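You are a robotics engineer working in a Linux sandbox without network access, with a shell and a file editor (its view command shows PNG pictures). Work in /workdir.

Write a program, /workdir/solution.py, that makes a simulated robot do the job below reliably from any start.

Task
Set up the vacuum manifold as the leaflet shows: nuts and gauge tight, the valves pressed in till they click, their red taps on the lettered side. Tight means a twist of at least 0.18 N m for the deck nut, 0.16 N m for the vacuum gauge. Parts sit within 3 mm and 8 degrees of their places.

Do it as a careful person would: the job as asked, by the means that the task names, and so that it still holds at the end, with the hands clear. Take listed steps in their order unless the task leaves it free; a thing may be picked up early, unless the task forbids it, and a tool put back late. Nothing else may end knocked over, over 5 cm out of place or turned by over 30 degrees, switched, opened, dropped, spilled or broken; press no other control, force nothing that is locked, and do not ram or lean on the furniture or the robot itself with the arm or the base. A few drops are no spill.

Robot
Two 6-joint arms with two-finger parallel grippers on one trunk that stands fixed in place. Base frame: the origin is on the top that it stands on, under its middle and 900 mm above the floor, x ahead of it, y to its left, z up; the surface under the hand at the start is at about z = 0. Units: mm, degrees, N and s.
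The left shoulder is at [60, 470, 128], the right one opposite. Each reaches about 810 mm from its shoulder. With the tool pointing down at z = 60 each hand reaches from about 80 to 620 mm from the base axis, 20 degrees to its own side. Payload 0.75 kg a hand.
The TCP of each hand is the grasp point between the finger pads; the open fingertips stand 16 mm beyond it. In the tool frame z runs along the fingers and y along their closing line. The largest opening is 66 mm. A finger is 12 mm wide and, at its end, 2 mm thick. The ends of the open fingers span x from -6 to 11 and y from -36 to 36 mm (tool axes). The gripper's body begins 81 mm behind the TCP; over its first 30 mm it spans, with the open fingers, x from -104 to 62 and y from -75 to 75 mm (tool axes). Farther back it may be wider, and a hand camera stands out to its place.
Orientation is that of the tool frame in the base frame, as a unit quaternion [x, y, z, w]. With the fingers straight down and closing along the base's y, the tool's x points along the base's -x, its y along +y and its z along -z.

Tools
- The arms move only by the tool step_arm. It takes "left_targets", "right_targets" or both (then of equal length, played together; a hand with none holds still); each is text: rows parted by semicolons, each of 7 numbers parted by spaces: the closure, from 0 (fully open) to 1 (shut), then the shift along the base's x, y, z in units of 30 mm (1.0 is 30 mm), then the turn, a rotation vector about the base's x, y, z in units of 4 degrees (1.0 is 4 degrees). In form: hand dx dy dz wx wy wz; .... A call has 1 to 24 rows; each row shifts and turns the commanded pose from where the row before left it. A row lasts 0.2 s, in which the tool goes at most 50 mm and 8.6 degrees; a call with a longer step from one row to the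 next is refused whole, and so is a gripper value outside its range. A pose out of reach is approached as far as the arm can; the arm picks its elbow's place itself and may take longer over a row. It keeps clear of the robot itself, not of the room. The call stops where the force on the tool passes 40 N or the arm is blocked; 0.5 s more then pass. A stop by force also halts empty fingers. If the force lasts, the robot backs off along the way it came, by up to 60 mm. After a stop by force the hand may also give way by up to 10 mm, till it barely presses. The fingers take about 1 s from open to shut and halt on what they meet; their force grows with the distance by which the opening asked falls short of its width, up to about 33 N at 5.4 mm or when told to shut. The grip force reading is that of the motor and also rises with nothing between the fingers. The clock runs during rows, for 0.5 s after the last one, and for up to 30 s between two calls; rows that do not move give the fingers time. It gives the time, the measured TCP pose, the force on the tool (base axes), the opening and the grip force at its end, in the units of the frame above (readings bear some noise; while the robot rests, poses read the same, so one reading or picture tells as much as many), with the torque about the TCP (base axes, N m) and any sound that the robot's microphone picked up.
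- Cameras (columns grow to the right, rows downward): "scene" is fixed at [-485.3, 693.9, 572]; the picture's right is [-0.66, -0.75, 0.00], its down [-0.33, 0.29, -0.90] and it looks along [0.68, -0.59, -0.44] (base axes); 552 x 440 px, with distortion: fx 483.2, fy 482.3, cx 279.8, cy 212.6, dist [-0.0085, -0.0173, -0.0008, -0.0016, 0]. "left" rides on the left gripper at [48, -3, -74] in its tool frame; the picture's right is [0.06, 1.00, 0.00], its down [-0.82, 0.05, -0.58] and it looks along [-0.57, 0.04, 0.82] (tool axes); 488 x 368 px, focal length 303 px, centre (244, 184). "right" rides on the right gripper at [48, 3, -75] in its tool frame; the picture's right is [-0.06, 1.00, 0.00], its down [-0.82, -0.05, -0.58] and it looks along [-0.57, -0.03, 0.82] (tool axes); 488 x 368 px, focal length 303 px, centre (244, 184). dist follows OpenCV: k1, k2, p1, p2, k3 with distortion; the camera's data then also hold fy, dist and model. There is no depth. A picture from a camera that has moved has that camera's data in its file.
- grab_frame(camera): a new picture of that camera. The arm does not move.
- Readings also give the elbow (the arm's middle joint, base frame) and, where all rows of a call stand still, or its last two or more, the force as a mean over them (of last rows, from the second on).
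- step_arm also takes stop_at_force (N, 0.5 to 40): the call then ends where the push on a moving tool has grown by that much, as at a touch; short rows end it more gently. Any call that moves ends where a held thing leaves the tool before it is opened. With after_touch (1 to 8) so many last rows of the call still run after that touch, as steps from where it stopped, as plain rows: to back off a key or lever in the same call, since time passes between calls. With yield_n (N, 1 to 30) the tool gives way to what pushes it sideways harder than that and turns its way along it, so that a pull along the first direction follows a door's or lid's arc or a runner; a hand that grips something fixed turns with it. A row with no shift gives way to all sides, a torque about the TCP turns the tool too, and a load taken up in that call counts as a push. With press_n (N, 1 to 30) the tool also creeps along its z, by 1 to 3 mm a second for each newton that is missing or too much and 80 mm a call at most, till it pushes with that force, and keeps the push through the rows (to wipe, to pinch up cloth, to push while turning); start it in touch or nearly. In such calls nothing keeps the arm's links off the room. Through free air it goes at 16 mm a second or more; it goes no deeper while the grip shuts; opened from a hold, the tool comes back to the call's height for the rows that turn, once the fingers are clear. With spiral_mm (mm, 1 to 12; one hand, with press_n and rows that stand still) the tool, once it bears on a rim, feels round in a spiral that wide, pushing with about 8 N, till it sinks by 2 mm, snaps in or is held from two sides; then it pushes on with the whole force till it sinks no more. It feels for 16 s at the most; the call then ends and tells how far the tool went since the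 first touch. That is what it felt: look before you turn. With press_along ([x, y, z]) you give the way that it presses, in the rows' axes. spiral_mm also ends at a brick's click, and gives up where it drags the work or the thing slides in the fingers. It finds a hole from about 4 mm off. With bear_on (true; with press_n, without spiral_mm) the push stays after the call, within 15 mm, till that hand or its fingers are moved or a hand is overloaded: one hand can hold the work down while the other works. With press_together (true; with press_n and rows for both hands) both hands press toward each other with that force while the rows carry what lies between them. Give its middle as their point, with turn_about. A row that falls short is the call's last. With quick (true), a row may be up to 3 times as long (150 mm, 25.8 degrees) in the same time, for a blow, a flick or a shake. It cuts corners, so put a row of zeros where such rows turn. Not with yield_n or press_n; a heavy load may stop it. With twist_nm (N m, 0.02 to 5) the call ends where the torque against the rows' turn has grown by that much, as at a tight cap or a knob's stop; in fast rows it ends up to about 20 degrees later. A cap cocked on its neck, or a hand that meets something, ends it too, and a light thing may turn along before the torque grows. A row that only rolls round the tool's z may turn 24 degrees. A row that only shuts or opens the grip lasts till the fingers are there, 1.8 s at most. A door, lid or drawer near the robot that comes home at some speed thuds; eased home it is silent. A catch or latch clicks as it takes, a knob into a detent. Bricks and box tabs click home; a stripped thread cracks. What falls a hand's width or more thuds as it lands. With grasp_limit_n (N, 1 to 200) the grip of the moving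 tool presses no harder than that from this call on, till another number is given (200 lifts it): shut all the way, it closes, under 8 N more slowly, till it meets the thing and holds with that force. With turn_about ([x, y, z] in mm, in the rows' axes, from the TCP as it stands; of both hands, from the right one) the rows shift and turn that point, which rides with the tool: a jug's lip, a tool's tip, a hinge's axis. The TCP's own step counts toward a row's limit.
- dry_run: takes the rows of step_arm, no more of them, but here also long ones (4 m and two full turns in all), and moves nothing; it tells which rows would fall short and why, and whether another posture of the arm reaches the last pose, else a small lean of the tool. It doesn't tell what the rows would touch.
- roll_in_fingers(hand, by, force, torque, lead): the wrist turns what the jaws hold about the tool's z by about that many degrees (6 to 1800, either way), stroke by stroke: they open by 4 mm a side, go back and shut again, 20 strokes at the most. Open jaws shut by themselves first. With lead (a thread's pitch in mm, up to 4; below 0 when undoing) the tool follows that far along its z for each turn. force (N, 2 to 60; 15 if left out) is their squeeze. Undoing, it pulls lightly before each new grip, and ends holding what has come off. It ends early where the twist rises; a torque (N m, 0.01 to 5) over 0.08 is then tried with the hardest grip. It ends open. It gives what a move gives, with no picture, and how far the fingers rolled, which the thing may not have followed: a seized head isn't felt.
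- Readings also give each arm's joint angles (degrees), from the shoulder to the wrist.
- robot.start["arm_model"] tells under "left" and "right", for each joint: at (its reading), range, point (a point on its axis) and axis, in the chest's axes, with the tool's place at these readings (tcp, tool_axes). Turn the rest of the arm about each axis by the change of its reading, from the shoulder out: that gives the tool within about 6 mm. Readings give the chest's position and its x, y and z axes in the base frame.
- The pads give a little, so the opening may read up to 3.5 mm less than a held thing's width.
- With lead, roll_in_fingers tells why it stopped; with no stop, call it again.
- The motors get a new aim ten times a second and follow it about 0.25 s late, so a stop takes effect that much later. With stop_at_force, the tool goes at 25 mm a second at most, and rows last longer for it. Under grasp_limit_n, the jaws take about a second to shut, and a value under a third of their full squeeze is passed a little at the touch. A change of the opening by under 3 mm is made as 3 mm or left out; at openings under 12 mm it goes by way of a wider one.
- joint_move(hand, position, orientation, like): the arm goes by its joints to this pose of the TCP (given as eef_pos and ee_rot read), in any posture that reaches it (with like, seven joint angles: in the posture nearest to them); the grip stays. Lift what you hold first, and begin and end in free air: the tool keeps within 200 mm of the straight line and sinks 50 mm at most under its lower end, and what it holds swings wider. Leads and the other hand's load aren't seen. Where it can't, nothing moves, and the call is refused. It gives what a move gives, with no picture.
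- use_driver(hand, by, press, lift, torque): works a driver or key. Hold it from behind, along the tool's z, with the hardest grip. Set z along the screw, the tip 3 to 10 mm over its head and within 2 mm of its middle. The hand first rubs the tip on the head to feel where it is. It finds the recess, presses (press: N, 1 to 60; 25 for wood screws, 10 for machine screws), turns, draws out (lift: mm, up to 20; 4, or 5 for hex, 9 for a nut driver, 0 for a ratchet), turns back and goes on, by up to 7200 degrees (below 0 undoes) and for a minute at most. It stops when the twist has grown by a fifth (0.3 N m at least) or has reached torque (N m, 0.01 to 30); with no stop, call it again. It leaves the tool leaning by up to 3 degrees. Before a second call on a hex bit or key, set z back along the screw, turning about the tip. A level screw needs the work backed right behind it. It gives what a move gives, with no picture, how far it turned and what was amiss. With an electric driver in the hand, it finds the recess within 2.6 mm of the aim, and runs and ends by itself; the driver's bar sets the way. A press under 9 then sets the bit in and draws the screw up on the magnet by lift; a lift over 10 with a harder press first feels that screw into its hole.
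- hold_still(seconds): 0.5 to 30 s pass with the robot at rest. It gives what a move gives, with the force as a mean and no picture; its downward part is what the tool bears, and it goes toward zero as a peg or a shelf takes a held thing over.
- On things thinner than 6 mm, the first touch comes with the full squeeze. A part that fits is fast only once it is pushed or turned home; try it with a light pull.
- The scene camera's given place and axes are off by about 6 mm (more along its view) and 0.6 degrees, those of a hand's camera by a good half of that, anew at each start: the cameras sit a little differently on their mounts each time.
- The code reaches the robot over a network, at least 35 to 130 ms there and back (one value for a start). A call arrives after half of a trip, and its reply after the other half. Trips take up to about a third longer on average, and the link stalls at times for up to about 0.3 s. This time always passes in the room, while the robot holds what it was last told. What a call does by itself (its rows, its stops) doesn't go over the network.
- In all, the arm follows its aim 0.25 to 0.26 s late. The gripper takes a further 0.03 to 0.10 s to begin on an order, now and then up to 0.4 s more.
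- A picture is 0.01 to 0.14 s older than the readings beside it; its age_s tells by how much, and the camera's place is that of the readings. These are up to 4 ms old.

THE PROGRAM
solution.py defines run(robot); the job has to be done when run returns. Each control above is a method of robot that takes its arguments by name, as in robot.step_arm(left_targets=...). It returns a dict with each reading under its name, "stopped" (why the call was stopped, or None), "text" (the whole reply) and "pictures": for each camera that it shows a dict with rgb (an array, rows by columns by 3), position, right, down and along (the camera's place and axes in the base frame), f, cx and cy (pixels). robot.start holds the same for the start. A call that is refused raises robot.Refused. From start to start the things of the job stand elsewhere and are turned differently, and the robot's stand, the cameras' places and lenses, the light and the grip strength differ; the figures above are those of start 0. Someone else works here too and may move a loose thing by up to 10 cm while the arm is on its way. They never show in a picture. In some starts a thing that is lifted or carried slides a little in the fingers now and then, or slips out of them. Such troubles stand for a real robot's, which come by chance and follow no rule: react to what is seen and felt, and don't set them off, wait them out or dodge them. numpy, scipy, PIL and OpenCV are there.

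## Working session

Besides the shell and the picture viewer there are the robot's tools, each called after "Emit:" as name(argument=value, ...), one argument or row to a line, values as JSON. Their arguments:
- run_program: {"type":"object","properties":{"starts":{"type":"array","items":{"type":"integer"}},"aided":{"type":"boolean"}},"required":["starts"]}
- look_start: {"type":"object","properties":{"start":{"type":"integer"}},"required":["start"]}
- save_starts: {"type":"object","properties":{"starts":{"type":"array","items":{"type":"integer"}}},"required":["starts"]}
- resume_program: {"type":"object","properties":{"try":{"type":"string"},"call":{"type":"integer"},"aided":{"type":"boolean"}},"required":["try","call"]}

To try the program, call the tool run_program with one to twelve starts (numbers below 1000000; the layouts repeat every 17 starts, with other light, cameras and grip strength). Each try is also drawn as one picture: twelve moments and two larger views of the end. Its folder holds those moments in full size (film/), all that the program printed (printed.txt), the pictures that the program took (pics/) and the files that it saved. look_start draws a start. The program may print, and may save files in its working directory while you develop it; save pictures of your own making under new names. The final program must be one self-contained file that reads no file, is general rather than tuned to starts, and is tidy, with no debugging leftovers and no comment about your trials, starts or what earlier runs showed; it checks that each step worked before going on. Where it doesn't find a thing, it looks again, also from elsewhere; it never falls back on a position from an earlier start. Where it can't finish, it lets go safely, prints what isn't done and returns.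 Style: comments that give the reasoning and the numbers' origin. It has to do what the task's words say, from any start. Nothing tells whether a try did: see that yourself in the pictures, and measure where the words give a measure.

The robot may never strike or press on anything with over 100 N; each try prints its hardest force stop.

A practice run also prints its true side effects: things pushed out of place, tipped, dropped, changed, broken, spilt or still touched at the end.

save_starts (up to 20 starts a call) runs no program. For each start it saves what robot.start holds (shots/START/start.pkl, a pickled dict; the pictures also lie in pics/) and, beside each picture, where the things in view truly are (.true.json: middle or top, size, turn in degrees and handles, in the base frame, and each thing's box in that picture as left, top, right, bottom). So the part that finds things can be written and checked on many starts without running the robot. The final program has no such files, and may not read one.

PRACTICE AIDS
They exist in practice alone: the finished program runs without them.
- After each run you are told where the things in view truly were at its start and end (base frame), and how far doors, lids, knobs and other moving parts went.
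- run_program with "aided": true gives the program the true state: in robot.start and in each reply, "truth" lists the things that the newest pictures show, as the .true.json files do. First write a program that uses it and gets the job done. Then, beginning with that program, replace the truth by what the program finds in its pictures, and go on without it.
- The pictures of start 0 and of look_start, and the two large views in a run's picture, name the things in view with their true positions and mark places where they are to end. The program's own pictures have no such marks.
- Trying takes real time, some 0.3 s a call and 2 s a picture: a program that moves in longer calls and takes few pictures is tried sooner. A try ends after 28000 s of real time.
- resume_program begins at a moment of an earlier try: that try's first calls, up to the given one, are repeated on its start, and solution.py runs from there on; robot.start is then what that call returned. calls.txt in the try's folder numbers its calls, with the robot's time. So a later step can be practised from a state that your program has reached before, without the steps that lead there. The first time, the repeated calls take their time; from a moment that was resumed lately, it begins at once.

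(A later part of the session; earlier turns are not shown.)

```bash
cd /workdir && cat src/f_bench.py
```

```text
# ---------------------------------------------------------------------------- finding things

BENCH_LOW, BENCH_HIGH = np.array([10, -440]), np.array([540, 610])     # where the hands can work
ON_BENCH = spread((25, 25, .2), (.1, .1, 8))       # just found: only the bench's plane is certain
NUDGED = spread((2, 2, .1), (.03, .03, .7))        # what a touch does to a loose thing
IN_RACK = spread(.4, (1.5, 1.5, 3))
LET_GO = spread((.7, .7, 3), (3, 3, 5))            # in its seat, but perhaps not right home
TUMBLED = spread((15, 15, 8), 6)                   # dropped, and leaning on something
LYING = spread((10, 10, .7), (5, 3, 8))            # fallen over on the bench
# Each arm's views (x, y, z, yaw) of its half of the bench; they overlap and differ in direction.
VIEWS = {"left": ((250, 330, 230, -90), (260, 380, 220, 0), (320, 440, 220, 90), (330, 300, 240, 90),
                  (140, 140, 210, 0), (260, 200, 240, -90), (330, 200, 240, -140)),
         "right": ((250, -160, 260, 90), (250, -260, 260, 90), (250, -350, 260, 90),
                   (330, -240, 200, 0), (260, -260, 200, 170), (330, -230, 200, -70),
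                   (200, -120, 200, 20))}
PARKED = {"left": (300, 380, 220, 0), "right": (300, -380, 220, 30)}

# How a part is gripped: the height of the finger tips on it, the opening beforehand, what the
# opening then reads, where the camera may look (in the part's axes), how the tool may lean, how
# far from the middle it may be, and the greatest squeeze, which is less for thin-walled parts.
Hold = namedtuple("Hold", "z opening width yaws leans shifts force", defaults=[(0,), (0,), 200])
ROUND = tuple(range(-180, 180, 15))
STAND_OFF = at(15, 0, -80)                    # from this far back the camera sees the part whole


def grip_pose(hold, yaw, lean, shift=(0, 0, 0)):
    """The tool in the part's frame.  The tips end 17 mm beyond the TCP, 2.4 mm off its axis."""
    return at(*shift) @ pointing(0, 0, hold.z, yaw, lean) @ at(-2.4, 0, -17)


def grips_on(hold, pose):
    """The ways (yaw, lean, shift) to grip a part at this pose.

    The hand can lean 50 degrees before its body meets the bench.  So it takes a lying part aslant
    from the top end, and leans the other way to fit it.  From straight above it can only move it.
    """
    if tilt_of(pose) < 40:
        return [(yaw, lean, (shift, 0, 0)) for shift, lean, yaw in product(hold.shifts, hold.leans, hold.yaws)]
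    tilt, upward = round(np.arccos(pose[2, 2]) / DEG), round(bearing(pose[2]))
    shift = tuple((5 * UP - 2 * pose[2, :3]).round())         # clear of a tap, and past the axis
    return [(upward, lean - tilt, shift) for lean in (50, 35, 0)] + [(upward + 180, tilt, shift)]


class Bench:
    """The things of the job, and the ways to find them."""

    def __init__(self, robot):
        self.robot, self.world = robot, World()
        world = self.world
        self.base = Node(world, "manifold base", base_shape())
        self.deck = Node(world, "deck", deck_shape(), Hold(2.5, 66, 57.6, (0, 180), (0,), (0, -20, 20, -40, 40)))
        # The trough is held by its middle wall; leaning, the camera sees past the fingers.
        self.trough = Node(world, "waste trough", trough_shape(), Hold(27, 36, 11, (-90, 90), (20,)))
        self.gauge = Node(world, "gauge", gauge_shape(), Hold(14, 66, 42, ROUND, (0, 20)))
        self.rack = Node(world, "valve rack", rack_shape(45))
        self.funnel_rack = Node(world, "funnel rack", rack_shape(22.3), Hold(4, 62, 44, (0, 180)))
        self.nuts = [Node(world, f"nut {k + 1}", nut_shape(), Hold(3, 46, 24.8, ROUND)) for k in range(2)]
        self.valves, self.columns, self.funnels = (
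            [Node(world, f"{name} {k + 1}", shape, hold) for k in range(4)] for name, shape, hold in (
                ("valve", valve_shape(), Hold(24, 32, 13, (90,))),
                ("column", column_shape(), Hold(19, 32, 13, ROUND, force=12)),
                ("funnel", funnel_shape(), Hold(33, 40, 22, ROUND, (15, 25), force=18))))
        for k, x in enumerate(RACK_HOLES):
            for part, rack, hole in ((self.valves[k], self.rack, at(x, -22.5, 8.2, -90)),
                                     (self.columns[k], self.rack, at(x, 22.5, 8.2)),
                                     (self.funnels[k], self.funnel_rack, at(x, 0, 5))):
                part.put(rack, hole, IN_RACK).seats[rack] = hole
        self.falls, self.homes, self.failed_grips = {}, {}, Counter()
        self.left, self.right = Arm(robot, world, "left"), Arm(robot, world, "right")

    def other(self, arm):
        return self.right if arm is self.left else self.left

    def park(self, arm):
        if np.hypot(*(arm.pose()[:2, 3] - PARKED[arm.side][:2])) > 20:
            arm.travel(pointing(*PARKED[arm.side]), self.safe_height(arm))

    def look(self, arm, wanted=None, ignored=None):
        """Take a picture and learn from it; returns it with the stacks that fitted."""
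        picture = arm.photo()
        return picture, self.world.update(picture, arm.camera, wanted, ignored)

    def turns_of(self, thing):
        """The turns that a search has to try, given the thing's symmetry."""
        if thing.hold and thing.hold.yaws is ROUND:
            return [0]
        if thing in (self.base, self.rack) and not thing.known:
            return np.arange(-180, 180, 2.5)
        return yaw_of(thing.pose()) + np.arange(-90, 90, 2.5)

    def find(self, thing, arm, picture):
        """Search a picture for a thing, and keep the place that fits best."""
        world, camera, last = self.world, arm.camera.pose(), thing.pose()
        before, turns = world.save(), self.turns_of(thing)
        places = [(None, on_bench(last), ON_BENCH)]
        if not thing.known:
            places += [(support, seat, LET_GO) for support, seat in thing.seats.items()]
            places += [(None, at(z=z) @ on_bench(last), TUMBLED) for z in np.arange(15, last[2, 3], 20)[:3]]
        stack = thing.put(None, np.eye(4), ON_BENCH).stack()
        middle = camera[:2, 3] + 200 * camera[:2, 2]
        low, high = np.maximum(middle - 280, BENCH_LOW), np.minimum(middle + 280, BENCH_HIGH)
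        for place in picture.scan(camera, [(part.shape, part.pose()) for part in stack
                                           if part.pose()[2, 3] < STUD_TOP], low, high, turns):
            places.append((None, place, ON_BENCH))
            if thing is self.base:            # its body looks the same from both ends
                places.append((None, place @ at(2 * BODY_X, yaw=180), ON_BENCH))
        for fall in self.falls.get(thing, []):
            rest = thing.shape.lying(*fall)
            places += [(None, place @ rest, LYING, inv(rest)) for place in
                       picture.scan(camera, [(thing.shape, rest)], low, high, range(0, 360, 10))]
        unplaced, best, best_score = world.save(), None, 0
        for place in places:
            thing.put(*place)
            shown, met = sum((world.match(picture, arm.camera, stack, .6, 1) or {}).values(), np.zeros(2))
            origin = thing.pose()[None, :3, 3]
            free = thing.parent or self.clearance(origin * (1, 1, 0) + UP, stack, []) > 0 or origin[0, 2] > 8
            if free and met > 35 and met - .5 * shown > best_score:
                best, best_score = world.save(), met - .5 * shown
            world.restore(unplaced)
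        world.restore(best or before)
        return best is not None

    def search(self, arm, things, views):
        """Look from view to view until these things are found; returns those that are not."""
        arm.set_opening(FULL_OPENING)
        for view in views:
            arm.travel(pointing(*view), max(view[2], self.safe_height(arm)))
            picture, _ = self.look(arm)
            things = [thing for thing in things if not self.find(thing, arm, picture)]
            if not things:
                break
        return things

    def views_of(self, arm, place):
        """Views from several sides that have this place on the bench in their middle."""
        outward = place - arm.links.shoulder
        yaws = bearing(outward) + np.array([0, 70, -70, 140, -140])
        back = max(110, np.hypot(*outward[:2]) - 480)
        views = [(*apply(at(*place[:2], 0, yaw), (-back, 0, 190)), yaw) for yaw in yaws]
        return [view for view in views if arm.posture_for(pointing(*view)) is not None
                and self.clearance(apply(pointing(*view), hand_points(FULL_OPENING)), []) > 15]

    def in_place(self, arm, thing):
        """Whether a loose thing still stands where it was; if not, it is found again."""
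        was = thing.pose()
        thing.loosen(NUDGED, frame(was[:3, :3].T))
        picture, fitted = self.look(arm, thing)
        if thing in fitted:
            return np.linalg.norm(gap(was, thing.pose())[:3]) < 15
        if arm.held or not self.find(thing, arm, picture):       # what it holds blocks the view
            self.relocate(thing, arm)
        return False

    def relocate(self, thing, first):
        """Search round a thing's last place and then all over, with either hand that is empty."""
        for arm in first, self.other(first):
            if not arm.held:
                self.park(self.other(arm))
                if not self.search(arm, [thing], self.views_of(arm, thing.pose()[:3, 3]) + list(VIEWS[arm.side])):
                    return self.park(self.other(first))
        raise Trouble(f"cannot find the {thing.name}")

    def safe_height(self, arm):
        """A height of the TCP at which the fingers and their load pass 30 mm over all parts."""
        load = arm.held.stack() if arm.held else []
        tops = [part.pose()[2, 3] + part.shape.corners()[1, 2] for part in self.world.parts()
                if not part.root().parent]
        hang = [arm.pose()[2, 3] - part.pose()[2, 3] for part in load]
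        return max(tops + [STUD_TOP]) + max(hang + [20]) + 30

    def clearance(self, points, ignored, fixtures=FIXTURES):
        """How far these points stay from all that stands on the bench."""
        return distance(points, fixtures + [(part.pose(), part.shape.corners()) for part in self.world.parts()
                                            if part not in ignored and not part.root().parent])

    def best_grip(self, arm, part, pose, ignored):
        """The grip on a part at this pose that is in reach and leaves most room: merit, grip."""
        best, hold, hand = (-np.inf, None), part.hold, hand_points(part.hold.opening)
        for yaw, lean, shift in grips_on(hold, pose):
            tool = pose @ grip_pose(hold, yaw, lean, shift)
            # Beyond 20 mm more room is of no use; then a central, upright, unwound grip is better.
            room = min(self.clearance(apply(tool, hand), ignored), distance(apply(tool @ STAND_OFF, hand), FIXTURES), 20)
            merit = room - abs(lean) / 5 - abs(shift[0]) / 2 - 3 * self.failed_grips[part, (yaw, lean, shift)]
            if merit > best[0]:
                angles = arm.posture_for(tool @ STAND_OFF)
                if angles is not None and arm.posture_for(at(z=45) @ tool) is not None:
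                    best = max(best, (merit - abs(angles[5]) / 50, (yaw, lean, shift)), key=lambda b: b[0])
        return best
```

```bash
cd /workdir && cat src/h_job.py
```

```text
# ---------------------------------------------------------------------------- the job

# Where a part goes: its seat in the supporting part's frame, how deep it enters, under what height
# it counts as entered, where the camera looks and how far aside it first stands so as to see past
# the part (both in the base's axes).  A bulky part fills the view, so the other hand has to watch.
Goal = namedtuple("Goal", "part support seat depth rest facing aside bulky", defaults=[(0, 0), False])
THREAD = 5.5                                  # a nut or the gauge rests this high before it is turned


class Job(Hands):
    """The leaflet's steps."""

    def __init__(self, robot):
        super().__init__(robot)
        self.troubles = (Trouble, robot.Refused, np.linalg.LinAlgError)

    def survey(self):
        for arm, things in ((self.left, [self.base, self.deck, self.rack]),
                            (self.right, [self.trough, self.funnel_rack, self.gauge, *self.nuts])):
            for thing in self.search(arm, [thing for thing in things if not thing.known], VIEWS[arm.side]):
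                self.relocate(thing, self.other(arm))
            self.park(arm)
        # From now on a round part may also lie in one of these ways (tilt, roll), as its shape allows.
        for parts, falls in (([self.gauge], [(51,), (90,)]), (self.nuts + self.funnels, [(90,)]),
                             (self.columns, [(87,)]), (self.valves, [(90, 0), (90, 180), (105, 90)])):
            self.falls.update(dict.fromkeys(parts, falls))

    def stand_over(self, arm, goal):
        """Bring the empty hand to where it sees a seat as it would before picking up there."""
        hold, seat = goal.part.hold, apply(goal.support.pose(), goal.seat[:3, 3])
        self.park(self.other(arm))
        arm.travel(at(*seat, yaw_of(self.base.pose())) @ grip_pose(hold, goal.facing, hold.leans[0]) @ STAND_OFF,
                   self.safe_height(arm))

    def confirm(self, arm, goal):
        miss = self.misfit(arm, goal)
        if goal.part.hold.yaws is ROUND:
            miss[5] = 0
        # The task allows 3 mm and 8 degrees; the rest is left for the error of the look.
        if np.linalg.norm(miss[:3]) > 2.2 or np.linalg.norm(miss[3:]) > 7:
            raise Trouble(f"the {goal.part.name} does not sit right")

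    def lay(self, goal):
        arm = self.left
        self.take(arm, goal.part)
        self.fit(arm, goal)
        if goal.support is not self.base:
            arm.press(3)
        self.release(arm, goal.support)
        self.confirm(arm, goal)

    def fasten(self, goal):
        part = goal.part
        arm, tips = (self.right, 16) if part is self.gauge else (self.left, 6)
        if part.parent is not self.base:
            self.take(arm, part)
            self.fit(arm, goal._replace(seat=at(z=THREAD) @ goal.seat))
            self.release(arm, self.base)
            part.put(self.base, at(z=THREAD) @ goal.seat, spread((.1, .1, 2), .1))
        self.park(self.other(arm))
        above = apply(self.base.pose() @ goal.seat, UP * (tips + 50))
        arm.travel(pointing(*above, yaw_of(self.base.pose()) + goal.facing), above[2])
        self.screw(arm, part, goal.seat, tips)
        self.confirm(arm, goal)

    def click_in(self, goal):
        arm, valve, pushes = self.left, goal.part, 0
        if valve.parent is not self.deck:
            self.take(arm, valve)
            arm.heard = ""
            self.fit(arm, goal)
            arm.press(15)
            self.release(arm, self.deck)
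        else:
            self.stand_over(arm, goal)
        for _ in range(6):
            miss = self.misfit(arm, goal)
            # It clicks at 25 N at the most, so after two harder pushes it is home even if unheard.
            if miss[2] > 2 or "snap" not in arm.heard and pushes < 2:
                self.push_home(arm, valve)
                pushes += 1
            elif abs(miss[5]) > 5:            # it turned in the fingers on the way
                self.pick(arm, valve)
                arm.roll(yaw_of(inv(self.deck.pose()) @ valve.pose()), 3)
                self.release(arm, self.deck)
            else:
                return
        raise Trouble(f"the {valve.name} does not sit right")

    def push_home(self, arm, valve):
        """The smooth valve slides in the pads at about 25 N, so push with the tips on its rim."""
        rim = valve.pose() @ pointing(0, 0, VALVE_TOP + 2, 90) @ at(-2.4, 0, -17)
        arm.move(at(z=20) @ rim)
        arm.set_opening(6)
        arm.approach(rim, aside=7)
        arm.press(30)
        arm.move(at(z=30) @ arm.pose(), step=12)
        arm.set_opening(valve.hold.opening)

    def recheck(self, goal):
        """Work on its neighbours may have disturbed a funnel; if it is right, so is all under it."""
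        try:
            self.stand_over(self.left, goal)
            self.confirm(self.left, goal)
        except Trouble:
            self.lay(goal)

    def tidy_up(self):
        """Put the funnel rack back where it stood, and take the hands away."""
        self.park(self.left)
        rack = self.funnel_rack
        if rack in self.homes:
            self.pick(self.right, rack)
            self.set_down(self.right, self.homes[rack])
            if np.linalg.norm(gap(self.homes[rack], rack.pose())[:3]) > 25:
                raise Trouble("the funnel rack is not back in its place")
        self.park(self.right)

    def back_off(self):
        """After a trouble: note what was lost, and get the hands up into free air."""
        for arm in self.left, self.right:
            if arm.held and arm.opening < .6 * arm.held.hold.width:
                arm.held.lose()
                arm.held = None
            if not arm.held and arm.closure:
                arm.set_opening(arm.opening + 14)
            if arm.pose()[2, 3] < self.safe_height(arm):
                arm.move(arm.raised(arm.pose(), arm.pose()[2, 3] + 40), step=12)

    def insist(self, name, step):
        """Try a step a few times; each try goes on from the state that the last one left."""
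        for attempt in range(6):
            try:
                if attempt:
                    self.back_off()
                step()
                return True
            except self.troubles as trouble:
                print(f"{name}: {trouble}")
        return False

    def stop(self):
        """Leave things safe when the job cannot be finished."""
        for arm in self.right, self.left:
            with suppress(*self.troubles):
                self.back_off()
            with suppress(*self.troubles):
                if arm.held:
                    self.put_back(arm)
                self.park(arm)

    def steps(self):
        base, deck_top = self.base, BODY_TOP + DECK_TOP
        goals = [(self.lay, Goal(self.trough, base, at(BODY_X, 0, 14), 46, 12, 90, bulky=True)),
                 (self.lay, Goal(self.deck, base, at(BODY_X, 0, BODY_TOP), 24, 3.5, 0, (-40, 55)))]
        goals += [(self.fasten, Goal(nut, base, at(BODY_X + x, 0, deck_top), 6, 3.5, 90, (0, -20)))
                  for nut, x in zip(self.nuts, STUDS)]
        goals += [(self.fasten, Goal(self.gauge, base, at(POST_X, 0, POST_TOP), 5.5, 3.5, 180, (45, 0)))]
        goals += [(self.click_in, Goal(valve, self.deck, at(x, 0, 2), 10, 8, 90))
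                  for valve, x in zip(self.valves, PORTS[::-1])]
        goals += [(self.lay, Goal(column, valve, at(z=31), 10, 5, 90))
                  for column, valve in zip(self.columns, self.valves)]
        goals += [(self.lay, Goal(funnel, column, at(z=23), 13, 5, 0))
                  for funnel, column in zip(self.funnels, self.columns)]
        steps = [(goal.part.name, partial(how, goal)) for how, goal in goals]
        steps += [(f"check of {goal.part.name}", partial(self.recheck, goal)) for _, goal in goals[-4:-1]]
        return [("survey", self.survey), *steps, ("tidying up", self.tidy_up)]


def run(robot):
    job = Job(robot)
    steps = job.steps()
    while steps and job.insist(*steps[0]):
        steps.pop(0)
    if steps:
        job.stop()
        print("Not done:", ", ".join(name for name, _ in steps))
    else:
        print("The manifold is set up.")
```

```bash
cd /workdir && cat src/a_geometry.py src/b_shapes.py
```

```text
"""Sets up the vacuum manifold: trough, deck, nuts, gauge, valves, columns, funnels.

The arms' readings are off by centimetres while the fits leave about a millimetre.  So the parts
are modelled by their edges, and every hand picture refines, in one Kalman filter, where the parts
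are, how they sit in the fingers and what the errors of the arms and cameras are.
Units: mm, degrees (radians inside twists), N.  Poses are 4 x 4 matrices.
"""
from collections import Counter, namedtuple
from contextlib import suppress
from functools import partial
from itertools import product

import cv2
import numpy as np
from scipy.spatial.transform import Rotation

UP = np.array([0.0, 0.0, 1.0])
DEG = np.pi / 180


class Trouble(Exception):
    """A step that could not be done."""


# ---------------------------------------------------------------------------- geometry

def frame(rotation=None, origin=(0, 0, 0)):
    pose = np.eye(4)
    pose[:3, 3] = origin
    if rotation is not None:
        pose[:3, :3] = rotation
    return pose


def rotation_of(vector):
    return cv2.Rodrigues(np.array(vector, float))[0]


def vector_of(rotation):
    return Rotation.from_matrix(rotation).as_rotvec()


def at(x=0.0, y=0.0, z=0.0, yaw=0.0):
    return frame(rotation_of(UP * yaw * DEG), (x, y, z))


def inv(pose):
    return frame(pose[:3, :3].T, -pose[:3, :3].T @ pose[:3, 3])


def exp(twist):
    return frame(rotation_of(twist[3:]), twist[:3])


def apply(pose, points):
    return np.asarray(points, float) @ pose[:3, :3].T + pose[:3, 3]


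def gap(start, end):
    """The shift and the turn, in world axes, that lead from one pose to another."""
    return np.r_[end[:3, 3] - start[:3, 3], vector_of(end[:3, :3] @ start[:3, :3].T)]


def adjoint(pose):
    """Turns a small motion in a frame's own axes into one about the world's origin."""
    rotation = pose[:3, :3]
    out = np.zeros((6, 6))
    out[:3, :3] = out[3:, 3:] = rotation
    out[:3, 3:] = np.cross(pose[:3, 3], rotation.T).T
    return out


def bearing(vector):
    return np.arctan2(vector[1], vector[0]) / DEG


def yaw_of(pose):
    return bearing(pose[:, 0])


def tilt_of(pose):
    return np.arccos(np.clip(abs(pose[2, 2]), 0, 1)) / DEG


def on_bench(pose):
    """The upright pose on the bench right under this one."""
    return at(*pose[:2, 3], 0, yaw_of(pose))


def wrap(angle, period=360):
    return (angle + period / 2) % period - period / 2


def spread(shift, turn):
    """Standard deviations of a twist, from mm and degrees (one value or one per axis)."""
    return np.r_[np.broadcast_to(shift, 3), np.broadcast_to(turn, 3) * DEG]


def pointing(x, y, z, yaw=0.0, lean=0.0):
    """A tool pose with the fingers down; the camera looks towards yaw, and lean tips them so."""
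    return at(x, y, z, yaw) @ frame(rotation_of([0, (180 - lean) * DEG, 0]))


# ---------------------------------------------------------------------------- the parts' edges

# How the colour changes across an edge: the weights of red, green and blue that are larger on
# the inner side.  ANY takes either sign; NONE marks an edge that does not show.
ANY, LIGHT, DARK, BLUE, WARM, RED, GREEN, NONE = range(8)
TINT = np.array([[1 / 3] * 3, [1 / 3] * 3, [-1 / 3] * 3, [-.6, 0, .6], [.6, 0, -.6],
                 [.6, -.6, 0], [-.4, .8, -.4], [0, 0, 0]], np.float32)


class Shape:
    """Points on a part's edges, and boxes and drums for what it hides.

    A row holds the point, the edge's direction, the normals of its two faces, the outward
    direction, the colour change as an outline and as a fold, and the edge's number.
    """

    def __init__(self):
        self.rows = np.zeros((0, 18))
        self.tubes, self.boxes, self.drums = [], [], []

    def add(self, points, along, face1, face2, outward, rim, fold):
        vectors = [np.broadcast_to(v, points.shape) for v in (along, face1, face2, outward)]
        marks = np.tile([rim, fold, len(self.rows)], (len(points), 1))
        self.rows = np.vstack([self.rows, np.hstack([points, *vectors, marks])])

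    def line(self, start, end, face1, face2, rim=ANY, fold=ANY, step=2.0):
        start, end = np.array(start, float), np.array(end, float)
        length = np.linalg.norm(end - start)
        count = max(2, round(length / step))
        points = start + (np.arange(count)[:, None] + .5) / count * (end - start)
        self.add(points, (end - start) / length, face1, face2, np.add(face1, face2), rim, fold)

    def box(self, low, high, rim=ANY, fold=ANY, solid=True, upright=True, foot=True, step=2.0):
        corners, axes = np.array([low, high], float), np.eye(3)
        for axis in range(3 if upright else 2):
            i, j = [k for k in range(3) if k != axis]
            for side_i in (0, 1):
                for side_j in (0, 1) if foot or axis == 2 else (1,):
                    ends = corners.copy()
                    ends[:, i], ends[:, j] = corners[side_i, i], corners[side_j, j]
                    self.line(*ends, axes[i] * (2 * side_i - 1), axes[j] * (2 * side_j - 1),
                              rim, fold, step)
        if solid:
            self.boxes.append(corners)

    def hollow(self, x, half_length, half_width, z):
        """The upper edge of a rectangular recess."""
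        for side in (-1, 1):
            dx, dy = side * half_length, side * half_width
            self.line((x - half_length, dy, z), (x + half_length, dy, z), UP, (0, -side, 0))
            self.line((x + dx, -half_width, z), (x + dx, half_width, z), UP, (-side, 0, 0))

    def ring(self, radius, z, rim=ANY, fold=ANY, face=1, x=0.0):
        """The upper (face 1) or lower (face -1) rim of a cylinder, or a flat circle (face 0)."""
        angle = np.linspace(0, 2 * np.pi, int(np.clip(6 * radius, 16, 90)), endpoint=False)
        out = np.c_[np.cos(angle), np.sin(angle), 0 * angle]
        faces = (UP * face, out, out + UP * face, rim, fold) if face else (UP, UP, out, rim, rim)
        self.add((x, 0, z) + radius * out, np.cross(UP, out), *faces)

    def tube(self, radius, low, high, kind=ANY, x=0.0):
        self.tubes.append((x, radius, low, high, kind))
        self.drums.append((x, radius, low, high))

    def edges(self, eye):
        """All rows, with the outlines of the cylinders as they show from this place."""
        rows = [self.rows]
        for number, (x, radius, low, high, kind) in enumerate(self.tubes):
            toward = np.r_[eye[0] - x, eye[1], 0]
            distance = max(np.linalg.norm(toward), radius * 1.01)
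            toward /= distance
            for side in (-1, 1):
                out = rotation_of(UP * side * np.arccos(radius / distance)) @ toward
                heights = np.arange(low + .6, high, 1.2)
                block = np.tile(np.r_[(x, 0, 0) + radius * out, UP, toward, -toward, out,
                                      kind, kind, -1 - number], (len(heights), 1))
                block[:, 2] = heights
                rows.append(block)
        return np.vstack(rows)

    def corners(self):
        """The corners of a box round it."""
        low, high = self.rows[:, :3].min(0) * (1, 1, 0), self.rows[:, :3].max(0)
        return np.array([low, high])

    def lying(self, tilt, roll=0):
        """Its pose on the bench when it has fallen over towards x."""
        rotation = rotation_of([0, tilt * DEG, 0]) @ rotation_of(UP * roll * DEG)
        return frame(rotation, -UP * (self.rows[:, :3] @ rotation[2]).min())

    def hides(self, points, eye):
        """Which points lie behind the solids; these are shrunk so as to spare their own edges."""
        ray = eye - points
        ray[np.abs(ray) < 1e-6] = 1e-6
        hidden = np.zeros(len(points), bool)
        for low, high in self.boxes:
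            a, b = (low + .3 - points) / ray, (high - .3 - points) / ray
            enter, leave = np.minimum(a, b).max(1), np.maximum(a, b).min(1)
            hidden |= (leave > np.maximum(enter, 0)) & (enter < 1)
        for x, radius, low, high in self.drums:
            offset = points[:, :2] - (x, 0)
            square, mixed = (ray[:, :2] ** 2).sum(1), (offset * ray[:, :2]).sum(1)
            root = mixed ** 2 - square * ((offset ** 2).sum(1) - (radius - .3) ** 2)
            half = np.sqrt(np.maximum(root, 0))
            a, b = (low + .3 - points[:, 2]) / ray[:, 2], (high - .3 - points[:, 2]) / ray[:, 2]
            enter = np.maximum((-mixed - half) / square, np.minimum(a, b))
            leave = np.minimum((-mixed + half) / square, np.maximum(a, b))
            hidden |= (root > 0) & (leave > np.maximum(enter, 0)) & (enter < 1)
        return hidden


# The parts' sizes were measured in pictures.  Each origin is under the part's middle.
# The base's x runs towards the gauge post; its lettered side, opposite the barb, faces -y.
BODY_X, BODY_TOP, STUD_TOP = -30.0, 60.0, 84.0
POST_X, POST_TOP, BRASS_TOP = 142.6, 50.0, 61.0
STUDS = (-105.0, 105.0)                       # along the deck, from its middle
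PORTS = (-60.0, -20.0, 20.0, 60.0)
RACK_HOLES = (-67.5, -22.5, 22.5, 67.5)
DECK_TOP, TROUGH_TOP, NUT_TOP, GAUGE_TOP = 12.0, 43.0, 15.0, 35.0
VALVE_TOP, COLUMN_TOP, FUNNEL_TOP = 41.0, 36.0, 58.0


def base_shape():
    shape = Shape()
    top = BODY_TOP - .4                       # what shows as the edge is the middle of a chamfer
    shape.box((-164.7, -49.5, 0), (164.7, 49.5, 9.5), upright=False, foot=False)
    shape.box((BODY_X - 119.9, -28.8, 9.5), (BODY_X + 119.9, 28.8, top), solid=False)
    shape.hollow(BODY_X, 90.2, 24.2, top)
    for low, high in (((-120, -29), (120, -24.2)), ((-120, 24.2), (120, 29)),
                      ((-120, -29), (-90.2, 29)), ((90.2, -29), (120, 29))):
        shape.boxes.append(np.array([(*low, 0), (*high, top)]) + (BODY_X, 0, 0))
    for stud in STUDS:
        shape.tube(2.9, top, STUD_TOP - .5, x=BODY_X + stud)
        shape.ring(2.9, STUD_TOP - .5, fold=NONE, x=BODY_X + stud)
        shape.ring(2.9, top, face=-1, x=BODY_X + stud)
    shape.tube(3, POST_TOP, BRASS_TOP, WARM, POST_X)
    shape.ring(3, BRASS_TOP, WARM, NONE, x=POST_X)
    shape.ring(3, POST_TOP, WARM, face=-1, x=POST_X)
    for k in range(6):
        first, face, corner, next_face = (at(yaw=60 * k + 30 * i)[:3, 0] for i in (1, 2, 3, 4))
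        first, corner = 12 * first + (POST_X, 0, 0), 12 * corner + (POST_X, 0, 0)
        shape.line(first + UP * POST_TOP, corner + UP * POST_TOP, UP, face)
        shape.line(corner + UP * 10, corner + UP * POST_TOP, face, next_face)
    shape.drums.append((POST_X, 10.4, 0, POST_TOP))
    return shape


def deck_shape():
    shape = Shape()
    top = DECK_TOP - .2
    shape.box((-120, -29, 0), (120, 29, top), BLUE)
    for port in PORTS:
        shape.ring(8.55, top, WARM, face=0, x=port)       # white is warmer than the deck's blue
        shape.ring(3.2, top, DARK, face=0, x=port)
    for stud in STUDS:
        shape.ring(3.4, top, DARK, face=0, x=stud)
    return shape


def trough_shape():
    shape = Shape()
    top = TROUGH_TOP - .2
    shape.box((-87.8, -22.1, 1), (87.8, 22.1, top), WARM)
    shape.hollow(0, 85.4, 19.7, top)
    for side in (-1, 1):
        shape.line((5.9 * side, -19.7, top), (5.9 * side, 19.7, top), UP, (side, 0, 0))
    return shape


def rack_shape(half_width):
    shape = Shape()
    shape.box((-89.7, -half_width, 0), (89.7, half_width, 18), foot=False)
    return shape


def nut_shape():
    shape = Shape()
    shape.ring(13, NUT_TOP - .1, DARK)
    shape.ring(3.2, NUT_TOP, DARK, face=0)
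    shape.ring(13, 2.2, DARK, face=-1)
    shape.tube(13, 2.2, NUT_TOP, DARK)
    return shape


def gauge_shape():
    shape = Shape()
    shape.ring(1.5, GAUGE_TOP, DARK, face=0)
    shape.ring(19.6, GAUGE_TOP, face=0)
    shape.ring(20.85, GAUGE_TOP - .1, fold=NONE)
    shape.ring(22, 33.55, rim=NONE)
    shape.ring(22, 17.9, face=-1)
    shape.tube(22, 17.9, 33.55)
    shape.tube(7.3, 0, 17.9, WARM)
    shape.ring(7.3, 0, WARM, face=-1)
    return shape


def valve_shape():
    """The tap is on its -y side."""
    shape = Shape()
    shape.ring(6.85, VALVE_TOP, face=0)
    shape.ring(4.8, VALVE_TOP, face=0)
    shape.ring(3.1, VALVE_TOP - 1.65, DARK, face=0)
    shape.tube(6.85, 10, VALVE_TOP - 1.65)
    shape.box((-8.8, -12.65, 17.2), (8.8, -10, 19.8), RED, NONE, step=1)
    return shape


def column_shape():
    shape = Shape()
    shape.ring(7.5, COLUMN_TOP, BLUE)
    shape.ring(5.8, COLUMN_TOP, DARK, face=0)
    shape.ring(4.3, COLUMN_TOP - 1.5, DARK, face=0)
    shape.tube(6.3, 10, COLUMN_TOP - 3)
    shape.ring(6.3, 10, face=-1)
    shape.drums.append((0, 7.5, COLUMN_TOP - 3, COLUMN_TOP - 1.5))
    return shape


def funnel_shape():
    shape = Shape()
    shape.ring(11.55, FUNNEL_TOP)
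    shape.ring(9.65, FUNNEL_TOP, face=0)
    shape.ring(11.55, 53, GREEN, GREEN, face=-1)
    shape.tube(11.55, 25, 53)
    shape.drums += [(0, 11.55, 53, FUNNEL_TOP - 1.5), (0, 9, 20, 25)]
    return shape


def finger_outline(opening, side):
    """A finger's outline as its camera sees it, in the tool frame, from the base of its far edge
    round the tip to its knuckle; fitted to pictures at several openings."""
    corners = np.array([(-25.4, 6.3, -45), (-2.56, -.1, 17), (7.3, .1, 17.5), (7.3, 1, 17.5),
                        (14.8, 17.5, -20), (17.4, 23.2, -33), (17.4, 120, -33)])
    return (corners + (0, opening / 2, 0)) * (1, side, 1)


def finger_shape(opening):
    shape = Shape()
    for side in (-1, 1):
        outline = finger_outline(opening, side)
        for k, out in ((0, -side), (1, -side), (3, side)):
            along = outline[k + 1] - outline[k]
            shape.add(np.linspace(outline[k], outline[k + 1], 32)[1:-1], along / np.linalg.norm(along),
                      -UP, -UP, (0, out, 0), DARK, DARK)
    return shape
```

```bash
cd /workdir && cat src/c_vision.py src/d_world.py
```

```text
# ---------------------------------------------------------------------------- pictures

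class Picture:
    """A hand camera's picture, white-balanced, with the searches for edges in it."""

    def __init__(self, data):
        rgb = data["rgb"].astype(np.float32)
        sample = rgb[::4, ::4].reshape(-1, 3)
        light = sample.mean(1)
        grey = (light >= np.median(light)) & (np.ptp(sample, axis=1) < .4 * light + 1)
        # Most of what is bright is the grey bench or white paper: scale that to a neutral 150.
        white = np.median(sample[grey] if grey.sum() > 50 else sample, 0) + 1
        self.rgb = cv2.GaussianBlur(rgb * (150 / white).astype(np.float32), (0, 0), .6)
        self.focal = data["f"]
        self.centre = np.array([data["cx"], data["cy"]]) - .5      # in pixel indices
        self.size = np.array(rgb.shape[1::-1])
        self.fingers = np.zeros(rgb.shape[:2], np.uint8)
        self.slopes = [cv2.Sobel(self.rgb, -1, *order, scale=.25) @ TINT.T for order in ((1, 0), (0, 1))]

    def project(self, points):
        return points[..., :2] / np.maximum(points[..., 2:], 1) * self.focal + self.centre

    def mask_fingers(self, tool_in_camera, opening):
        for side in (-1, 1):
            outline = self.project(apply(tool_in_camera, finger_outline(opening, side)))
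            below = outline[1] + 3 * (outline[0] - outline[1])
            polygon = np.vstack([below, outline, (outline[-1, 0], below[1])])
            cv2.fillPoly(self.fingers, [polygon.round().astype(np.int32)], 1)
        self.fingers = cv2.dilate(self.fingers, np.ones((7, 7)))

    def shows(self, pixels):
        inside = ((pixels > 3) & (pixels < self.size - 4)).all(-1)
        u, v = np.moveaxis(np.clip(pixels.round().astype(int), 0, self.size - 1), -1, 0)
        return inside & (self.fingers[v, u] == 0)

    def normals(self, pose, points, along, outward):
        """The pixels of edge points and the edges' outward normals there."""
        pixels = self.project(apply(pose, points))
        along, outward = (self.project(apply(pose, points + .05 * v)) - pixels
                          for v in (along, outward))
        normal = along[:, ::-1] * (1, -1) / (np.linalg.norm(along, axis=1)[:, None] + 1e-9)
        return pixels, normal * np.where((normal * outward).sum(1) < 0, -1, 1)[:, None]

    def visible(self, shape, pose, screens=()):
        """A shape's edge points that show, about 2.5 px apart: points, pixels, normals, kinds.

        The poses are in the camera's frame; screens are other shapes with theirs.
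        """
        eye = inv(pose)[:3, 3]
        rows = shape.edges(eye)
        sight = eye - rows[:, :3]
        sight /= np.linalg.norm(sight, axis=1)[:, None]
        facing = np.array([(rows[:, k:k + 3] * sight).sum(1) for k in (6, 9)])
        rows[:, 15] = np.where(facing.min(0) > 0, rows[:, 16], rows[:, 15])
        seen = apply(pose, rows[:, :3])
        rows = rows[(facing.max(0) > .03) & (rows[:, 15] != NONE) & (seen[:, 2] > 20)
                    & self.shows(self.project(seen))]
        for other, other_pose in [(shape, pose), *screens]:
            if len(rows):
                back = inv(other_pose)
                rows = rows[~other.hides(apply(back @ pose, rows[:, :3]), back[:3, 3])]
        pixels, normal = self.normals(pose, rows[:, :3], rows[:, 3:6], rows[:, 12:15])
        keep = np.unique(np.c_[pixels // 2.5, rows[:, 17]], axis=0, return_index=True)[1]
        return rows[keep, :3], pixels[keep], normal[keep], rows[keep, 15].astype(int)

    def search(self, pixels, normal, kind, reach):
        """The three strongest edges of the right kind along each normal: offsets, strengths."""
        steps = np.arange(-reach - 1, reach + 1.01, .5)
        profile = 0
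        for aside in (-1, 0, 1):
            line = (pixels + aside * normal[:, ::-1] * (1, -1))[:, None]
            line = (line + steps[:, None] * normal[:, None]).astype(np.float32)
            profile += cv2.remap(self.rgb, line, None, cv2.INTER_CUBIC,
                                 borderMode=cv2.BORDER_REPLICATE) / 3
        value = np.einsum("ndc,nc->nd", profile, TINT[kind])
        slope = value[:, :-2] - value[:, 2:]
        slope = np.where(kind[:, None] == ANY, np.abs(slope), slope)
        before, here, after = slope[:, :-2], slope[:, 1:-1], slope[:, 2:]
        peak = np.where((here >= before) & (here > after) & (here > 2.5), here, 0)  # over the grain
        offset = steps[2:-2] + .25 * (before - after) / np.minimum(before - 2 * here + after, -1e-6)
        best = np.argsort(-peak, 1)[:, :3]
        strength = np.take_along_axis(peak, best, 1)
        strength[strength < .25 * strength[:, :1]] = 0
        return np.where(strength > 0, np.take_along_axis(offset, best, 1), 99), strength

    def rate(self, pixels, normal, kind):
        """The edge scores of points; the pixels may hold many tries of them, one in each row."""
        u, v = np.moveaxis(np.clip(pixels.round().astype(int), 0, self.size - 1), -1, 0)
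        (du, dv), (nx, ny) = (slope[v, u, kind] for slope in self.slopes), normal.T.astype(np.float32)
        return edge_score(du * nx + dv * ny, du * ny - dv * nx, kind) * (self.fingers[v, u] == 0)

    def scan(self, camera, parts, low, high, yaws, count=4):
        """The likeliest places of a thing that stands on the bench between two corners (x, y).

        Seen from above, the plane of a level edge shifts just as the thing does.  So the picture
        is redrawn on each such plane and the edges are slid over it, turn by turn.
        """
        rows = []
        for shape, pose in parts:
            own = shape.edges(1e5 * pose[2, :3])
            own = own[(np.maximum(own[:, 6:9] @ pose[2, :3], own[:, 9:12] @ pose[2, :3]) > .3)
                      & (np.abs(own[:, 3:6] @ pose[2, :3]) < .7) & (own[:, 15] != NONE)]
            rows.extend(np.c_[apply(pose, own[:, :3]), own[:, 12:15] @ pose[:3, :3].T, own[:, 15]])
        rows = np.array(rows)
        for shape, pose in parts:
            rows = rows[~shape.hides(apply(inv(pose), rows[:, :3]), 1e5 * pose[2, :3])]
        rows = rows[::1 + len(rows) // 200]
        layer = 1 + len(np.unique(rows[:, 2].round())) // 6      # a slanted rim would need many planes
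        rows[:, 2] = (rows[:, 2] / layer).round() * layer
        cell = 2.0
        margin = int(np.linalg.norm(rows[:, :2], axis=1).max() / cell) + 2
        xs, ys = (np.arange(a - margin * cell, b + margin * cell, cell) for a, b in zip(low, high))
        grid = np.stack(np.meshgrid(xs, ys, [0.0], indexing="ij"), -1)[:, :, 0]
        nx, ny = len(xs) - 2 * margin, len(ys) - 2 * margin
        planes, maps = {}, {}

        def response(z, kind, direction):
            if z not in planes:
                pixels = self.project(apply(inv(camera), grid + UP * z))
                flat = cv2.remap(cv2.GaussianBlur(self.rgb, (0, 0), .7), pixels.astype(np.float32),
                                 None, cv2.INTER_LINEAR)
                planes[z] = ([cv2.Sobel(flat, -1, *order, scale=.25) for order in ((0, 1), (1, 0))],
                             cv2.erode(self.shows(pixels).astype(np.uint8), np.ones((3, 3))))
            if (z, kind, direction) not in maps:
                (dx, dy), shown = planes[z]
                dx, dy = dx @ TINT[kind], dy @ TINT[kind]
                c, s = np.cos(direction * np.pi / 12), np.sin(direction * np.pi / 12)
                value = edge_score(dx * c + dy * s, dx * s - dy * c, kind).astype(np.float32)
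                # A point that shows no edge counts against the place; a hidden one is neutral.
                maps[z, kind, direction] = (cv2.dilate(value, np.ones((3, 3))) - .3) * shown
            return maps[z, kind, direction]

        best, best_yaw = np.full((nx, ny), -1e9, np.float32), np.zeros((nx, ny))
        for yaw in yaws:
            turn = at(yaw=yaw)
            cells = (apply(turn, rows[:, :3])[:, :2] / cell).round().astype(int) + margin
            out = apply(turn, rows[:, 3:6])
            directions = (np.arctan2(out[:, 1], out[:, 0]) * 12 / np.pi).round().astype(int) % 24
            score = np.zeros((nx, ny), np.float32)
            for (i, j), direction, row in zip(cells, directions, rows):
                score += response(round(row[2]), int(row[6]), direction)[i:i + nx, j:j + ny]
            score = cv2.blur(score, (3, 3))
            best_yaw[score > best] = yaw
            best = np.maximum(best, score)
        places = []
        for _ in range(count):
            i, j = np.unravel_index(best.argmax(), best.shape)
            if best[i, j] > .25 * len(rows):
                places.append(at(xs[i + margin], ys[j + margin], 0, best_yaw[i, j]))
            best[max(i - 6, 0):i + 7, max(j - 6, 0):j + 7] = -1e9
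        return places


def edge_score(across, along, kind):
    """Near 1 where the colour changes clearly, straight across the edge and in the right sense."""
    across = np.where(kind == ANY, np.abs(across), np.maximum(-across, 0))
    return across ** 2 / (across ** 2 + 8 * along ** 2 + 25)


# ---------------------------------------------------------------------------- the estimate

class Node:
    """A frame that hangs on another, or on the bench.  Its small errors are six of the states."""

    def __init__(self, world, name="", shape=None, hold=None):
        self.world, self.name, self.shape, self.hold = world, name, shape, hold
        self.parent, self.local, self.known = None, np.eye(4), False
        self.seats, self.source = {}, None    # its places on other parts; where it was picked up
        self.in_hand = None                   # how it sat in the fingers when it was let go
        self.slot = world.new_states(6)
        world.nodes.append(self)

    def pose(self):
        return self.parent.pose() @ self.local if self.parent else self.local

    def jacobian(self):
        """How the states move this frame in the world."""
        matrix = self.parent.jacobian() if self.parent else np.zeros((6, len(self.world.cov)))
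        matrix[:, self.slot] += adjoint(self.pose())
        return matrix

    def nudge(self, change):
        self.local = self.local @ exp(change[self.slot])

    def root(self):
        """The lowest part of the stack that this one belongs to."""
        return self.parent.root() if self.parent and self.parent.shape else self

    def stack(self):
        return [part for part in self.world.parts() if part.root() is self]

    def put(self, parent, local, sigma, about=np.eye(4)):
        """Start afresh from this pose."""
        self.parent, self.local, self.known = parent, local, True
        self.world.cov[self.slot] = self.world.cov[:, self.slot] = 0
        self.loosen(sigma, about)
        return self

    def loosen(self, sigma, about=np.eye(4)):
        """Allow for a motion of this size in the axes of a frame, which is given in this one."""
        motion = adjoint(about) * sigma
        self.world.cov[self.slot, self.slot] += motion @ motion.T

    def hand_to(self, parent, sigma):
        """Hang on another frame from now on, without moving."""
        pose, motion = self.pose(), self.jacobian()
        if parent:
            motion -= parent.jacobian()
        change = np.eye(len(self.world.cov))
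        change[self.slot] = adjoint(inv(pose)) @ motion
        self.world.cov = change @ self.world.cov @ change.T
        self.parent, self.local = parent, inv(parent.pose()) @ pose if parent else pose
        self.loosen(sigma)

    def lose(self):
        """Its place is unknown from now on; the last pose stays as a hint for the search."""
        self.parent, self.local, self.known = None, self.pose(), False


class World:
    """The poses of all frames with their joint covariance: an iterated Kalman filter."""

    # However many points a part shows, its model is only so exact.
    MODEL_ERROR = spread(.15, .1)

    def __init__(self):
        self.nodes, self.cov = [], np.zeros((0, 0))

    def new_states(self, count):
        self.cov = np.pad(self.cov, (0, count))
        return slice(len(self.cov) - count, len(self.cov))

    def save(self):
        return self.cov.copy(), [dict(vars(node)) for node in self.nodes]

    def restore(self, saved):
        self.cov = saved[0].copy()
        for node, values in zip(self.nodes, saved[1]):
            vars(node).update(values)

    def parts(self):
        return [node for node in self.nodes if node.shape and node.root().known]

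    def sightings(self, picture, camera, parts):
        """For each of these parts that should show: points, pixels, normals, kinds."""
        back = inv(camera.pose())
        poses = {part: back @ part.pose() for part in self.parts()}
        found = {}
        for part in parts:
            screens = [(other.shape, pose) for other, pose in poses.items() if other is not part]
            sighting = picture.visible(part.shape, poses[part], screens)
            if len(sighting[0]) >= 6:
                found[part] = sighting
        return found

    @staticmethod
    def gradients(picture, pose, points, normal):
        """How far the pixels go along their normals when the part moves in its own axes."""
        seen = apply(pose, points)
        slope = np.c_[normal, -(normal * seen[:, :2]).sum(1) / seen[:, 2]]
        slope = slope * picture.focal / seen[:, 2:] @ pose[:3, :3]
        return np.c_[slope, np.cross(points, slope)]

    @staticmethod
    def relative(part, camera):
        """How the states move a part against the camera, in the part's axes."""
        return adjoint(inv(part.pose())) @ (part.jacobian() - camera.jacobian())

    def nudge(self, change):
        for node in self.nodes:
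            node.nudge(change)

    def fit(self, picture, camera, sight, reaches, guess=0):
        """Move the states so that the edges which sight() lists lie on those of the picture.

        It begins at a guess of that move, and searches the edges within each reach (px) in turn.
        """
        size = len(self.cov)
        total, gain = np.zeros(size) + guess, self.cov
        self.nudge(total)
        for reach in reaches:
            matches = {}
            for part, (points, pixels, normal, kind) in sight().items():
                offset, strength = picture.search(pixels, normal, kind, reach)
                matches[part] = (points, normal, offset + (pixels * normal).sum(1)[:, None],
                                 np.minimum(strength / 10, 1), self.relative(part, camera))
            # The width of the robust weights shrinks from the search's reach to an edge's noise.
            for width in np.geomspace(reach, max(.6, reach / 6), 4):
                back = inv(camera.pose())
                information, pull = np.zeros((size, size)), np.zeros(size)
                for part, (points, normal, target, trust, motion) in matches.items():
                    pose = back @ part.pose()
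                    miss = target - (picture.project(apply(pose, points)) * normal).sum(1)[:, None]
                    weight = trust / (1 + (miss / width) ** 2) ** 2
                    pick = np.arange(len(points)), weight.argmax(1)
                    rows = self.gradients(picture, pose, points, normal)
                    weighted = rows.T * weight[pick] / (1.5 * width) ** 2
                    capped = np.linalg.solve(np.eye(6) + weighted @ rows * self.MODEL_ERROR ** 2,
                                             weighted)
                    information += motion.T @ (capped @ rows) @ motion
                    pull += motion.T @ (capped @ miss[pick])
                gain = np.linalg.solve(np.eye(size) + self.cov @ information, self.cov)
                change = gain @ (pull + information @ total) - total
                total += change
                self.nudge(change)
        self.cov = (gain + gain.T) / 2

    def guesses(self, picture, camera, sightings, count):
        """Moves of the states that lay a stack on the picture's edges, the best first.

        The three ways in which its place in the picture is least certain are tried on a grid.
        """
        body = next(iter(sightings))
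        pose, motion = inv(camera.pose()) @ body.pose(), self.relative(body, camera)
        points = np.vstack([apply(inv(body.pose()) @ part.pose(), seen[0]) for part, seen in sightings.items()])
        pixels, normal, kind = (np.concatenate([seen[k] for seen in sightings.values()]) for k in (1, 2, 3))
        every = slice(None, None, 1 + len(points) // 120)
        points, pixels, normal, kind = points[every], pixels[every], normal[every], kind[every]
        own = np.linalg.cholesky(motion @ self.cov @ motion.T + np.diag(spread(.01, .01) ** 2))
        flow = np.stack([self.gradients(picture, pose, points, np.tile(axis, (len(points), 1)))
                         for axis in np.eye(2)], 1).reshape(-1, 6) @ own
        _, sizes, ways = np.linalg.svd(flow / len(points) ** .5, full_matrices=False)
        spans = np.minimum(3 * sizes[:3], 60)
        step = max(1.5, (np.prod(2 * spans + 2) / 15000) ** (1 / 3))
        grid = np.stack(np.meshgrid(*(np.arange(-(span // step), span // step + 1) * step for span in spans)), -1)
        grid = grid.reshape(-1, 3)
        grid = grid[np.square(grid / sizes[:3]).sum(1) < 10]
        tries = grid / sizes[:3] @ ways[:3]
        score = picture.rate(pixels + (tries @ flow.T).reshape(len(tries), -1, 2), normal, kind).sum(1)
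        score *= np.exp(-.03 * np.square(tries).sum(1))
        for _ in range(count):
            best = score.argmax()
            if score[best] > 0:
                yield self.cov @ motion.T @ np.linalg.solve(own.T, tries[best])
            score[np.linalg.norm(grid - grid[best], axis=1) < 5] = 0

    def doubt(self, picture, camera, sightings):
        """How uncertain it is, in px, where these edges lie."""
        variance = []
        for part, (points, _, normal, _) in sightings.items():
            pose = inv(camera.pose()) @ part.pose()
            rows = self.gradients(picture, pose, points, normal) @ self.relative(part, camera)
            variance.extend(((rows @ self.cov) * rows).sum(1))
        return np.sqrt(np.percentile(variance, 85))

    def widen(self, part, camera):
        """Take the part's place against the camera as three times less certain."""
        motion = self.relative(part, camera)
        shared = self.cov @ motion.T
        self.cov = self.cov + 8 * shared @ np.linalg.solve(motion @ shared + np.eye(6) * 1e-9, shared.T)

    def match(self, picture, camera, stack, enough=.53, rounds=2):
        """Fit a stack of parts, after sliding it to where it matches best.

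        Short of a good fit, a second round searches more widely and has to do clearly better.
        Returns each part's counts of points; if none fits, nothing is learnt and None is returned.
        """
        sight = partial(self.sightings, picture, camera, stack)
        seen = sight()
        if not seen:
            return None
        start, best = self.save(), (enough, None, self.save())
        for handicap in (0, .07)[:rounds]:
            if best[1] and best[0] > .68:
                break
            self.restore(start)
            if handicap:
                self.widen(stack[0], camera)
            saved = self.save()
            # A long reach copes with a wrong turn or distance, a short one with edges close together.
            searches = [(12, 7, 4, 3, 2)] * int(handicap > 0 or self.doubt(picture, camera, seen) > 15)
            for guess, reaches in product(list(self.guesses(picture, camera, seen, 2)),
                                          searches + [(4, 3, 2), (2, 2, 2)]):
                self.restore(saved)
                self.fit(picture, camera, sight, reaches, guess)
                score, counts = self.agreement(picture, camera, stack)
                if score - handicap > best[0]:
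                    best = (score - handicap, counts, self.save())
                if best[0] > .72:
                    break
        self.restore(best[2])
        return best[1]

    def agreement(self, picture, camera, stack):
        """A score from 0 to 1, and for each part how many points should show and lie on an edge.

        A long part fits along its sides even in the wrong place.  So the score is the share of
        the evidence that the picture bears out, as a geometric mean over the six ways to move.
        """
        counts, evidence, root = {}, np.zeros((2, 6, 6)), stack[0].root().pose()
        for part, (points, pixels, normal, kind) in self.sightings(picture, camera, stack).items():
            offset = picture.search(pixels, normal, kind, 3)[0]
            offset = np.take_along_axis(offset, np.abs(offset).argmin(1)[:, None], 1)
            met = (np.abs(offset[:, 0]) < .9) & (picture.rate(pixels + offset * normal, normal, kind) > .2)
            counts[part] = np.array([len(pixels), met.sum()])
            rows = self.gradients(picture, inv(camera.pose()) @ root, apply(inv(root) @ part.pose(), points), normal)
            evidence += [rows.T @ rows, rows.T * np.maximum(met, .01) @ rows]
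        whole, borne = np.linalg.det(evidence + np.eye(6) * 1e-3)
        return (borne / whole) ** (1 / 6) * bool(counts), counts

    def update(self, picture, camera, wanted=None, ignored=None):
        """Learn from a picture, stack by stack; returns the lowest parts of those that fit."""
        stacks = {}
        parts = [part for part in self.parts() if part is not ignored]
        for part, seen in self.sightings(picture, camera, parts).items():
            stacks.setdefault(part.root(), {})[part] = seen
        sizes = {root: sum(len(seen[0]) for seen in stack.values()) for root, stack in stacks.items()}
        fitted = []
        for root in sorted(stacks, key=sizes.get, reverse=True):
            doubt = self.doubt(picture, camera, stacks[root])
            seen = apply(inv(camera.pose()) @ root.pose(), root.shape.rows[:, :3])
            share = picture.shows(picture.project(seen)).mean()
            # A glimpse of a thing can fit in a wrong place, so it only counts where well foreseen.
            if sizes[root] >= 30 and (root is wanted or doubt < (20 if share > .6 else 8)):
                if self.match(picture, camera, list(stacks[root]), rounds=1 + (root is wanted)):
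                    fitted.append(root)
        return fitted
```

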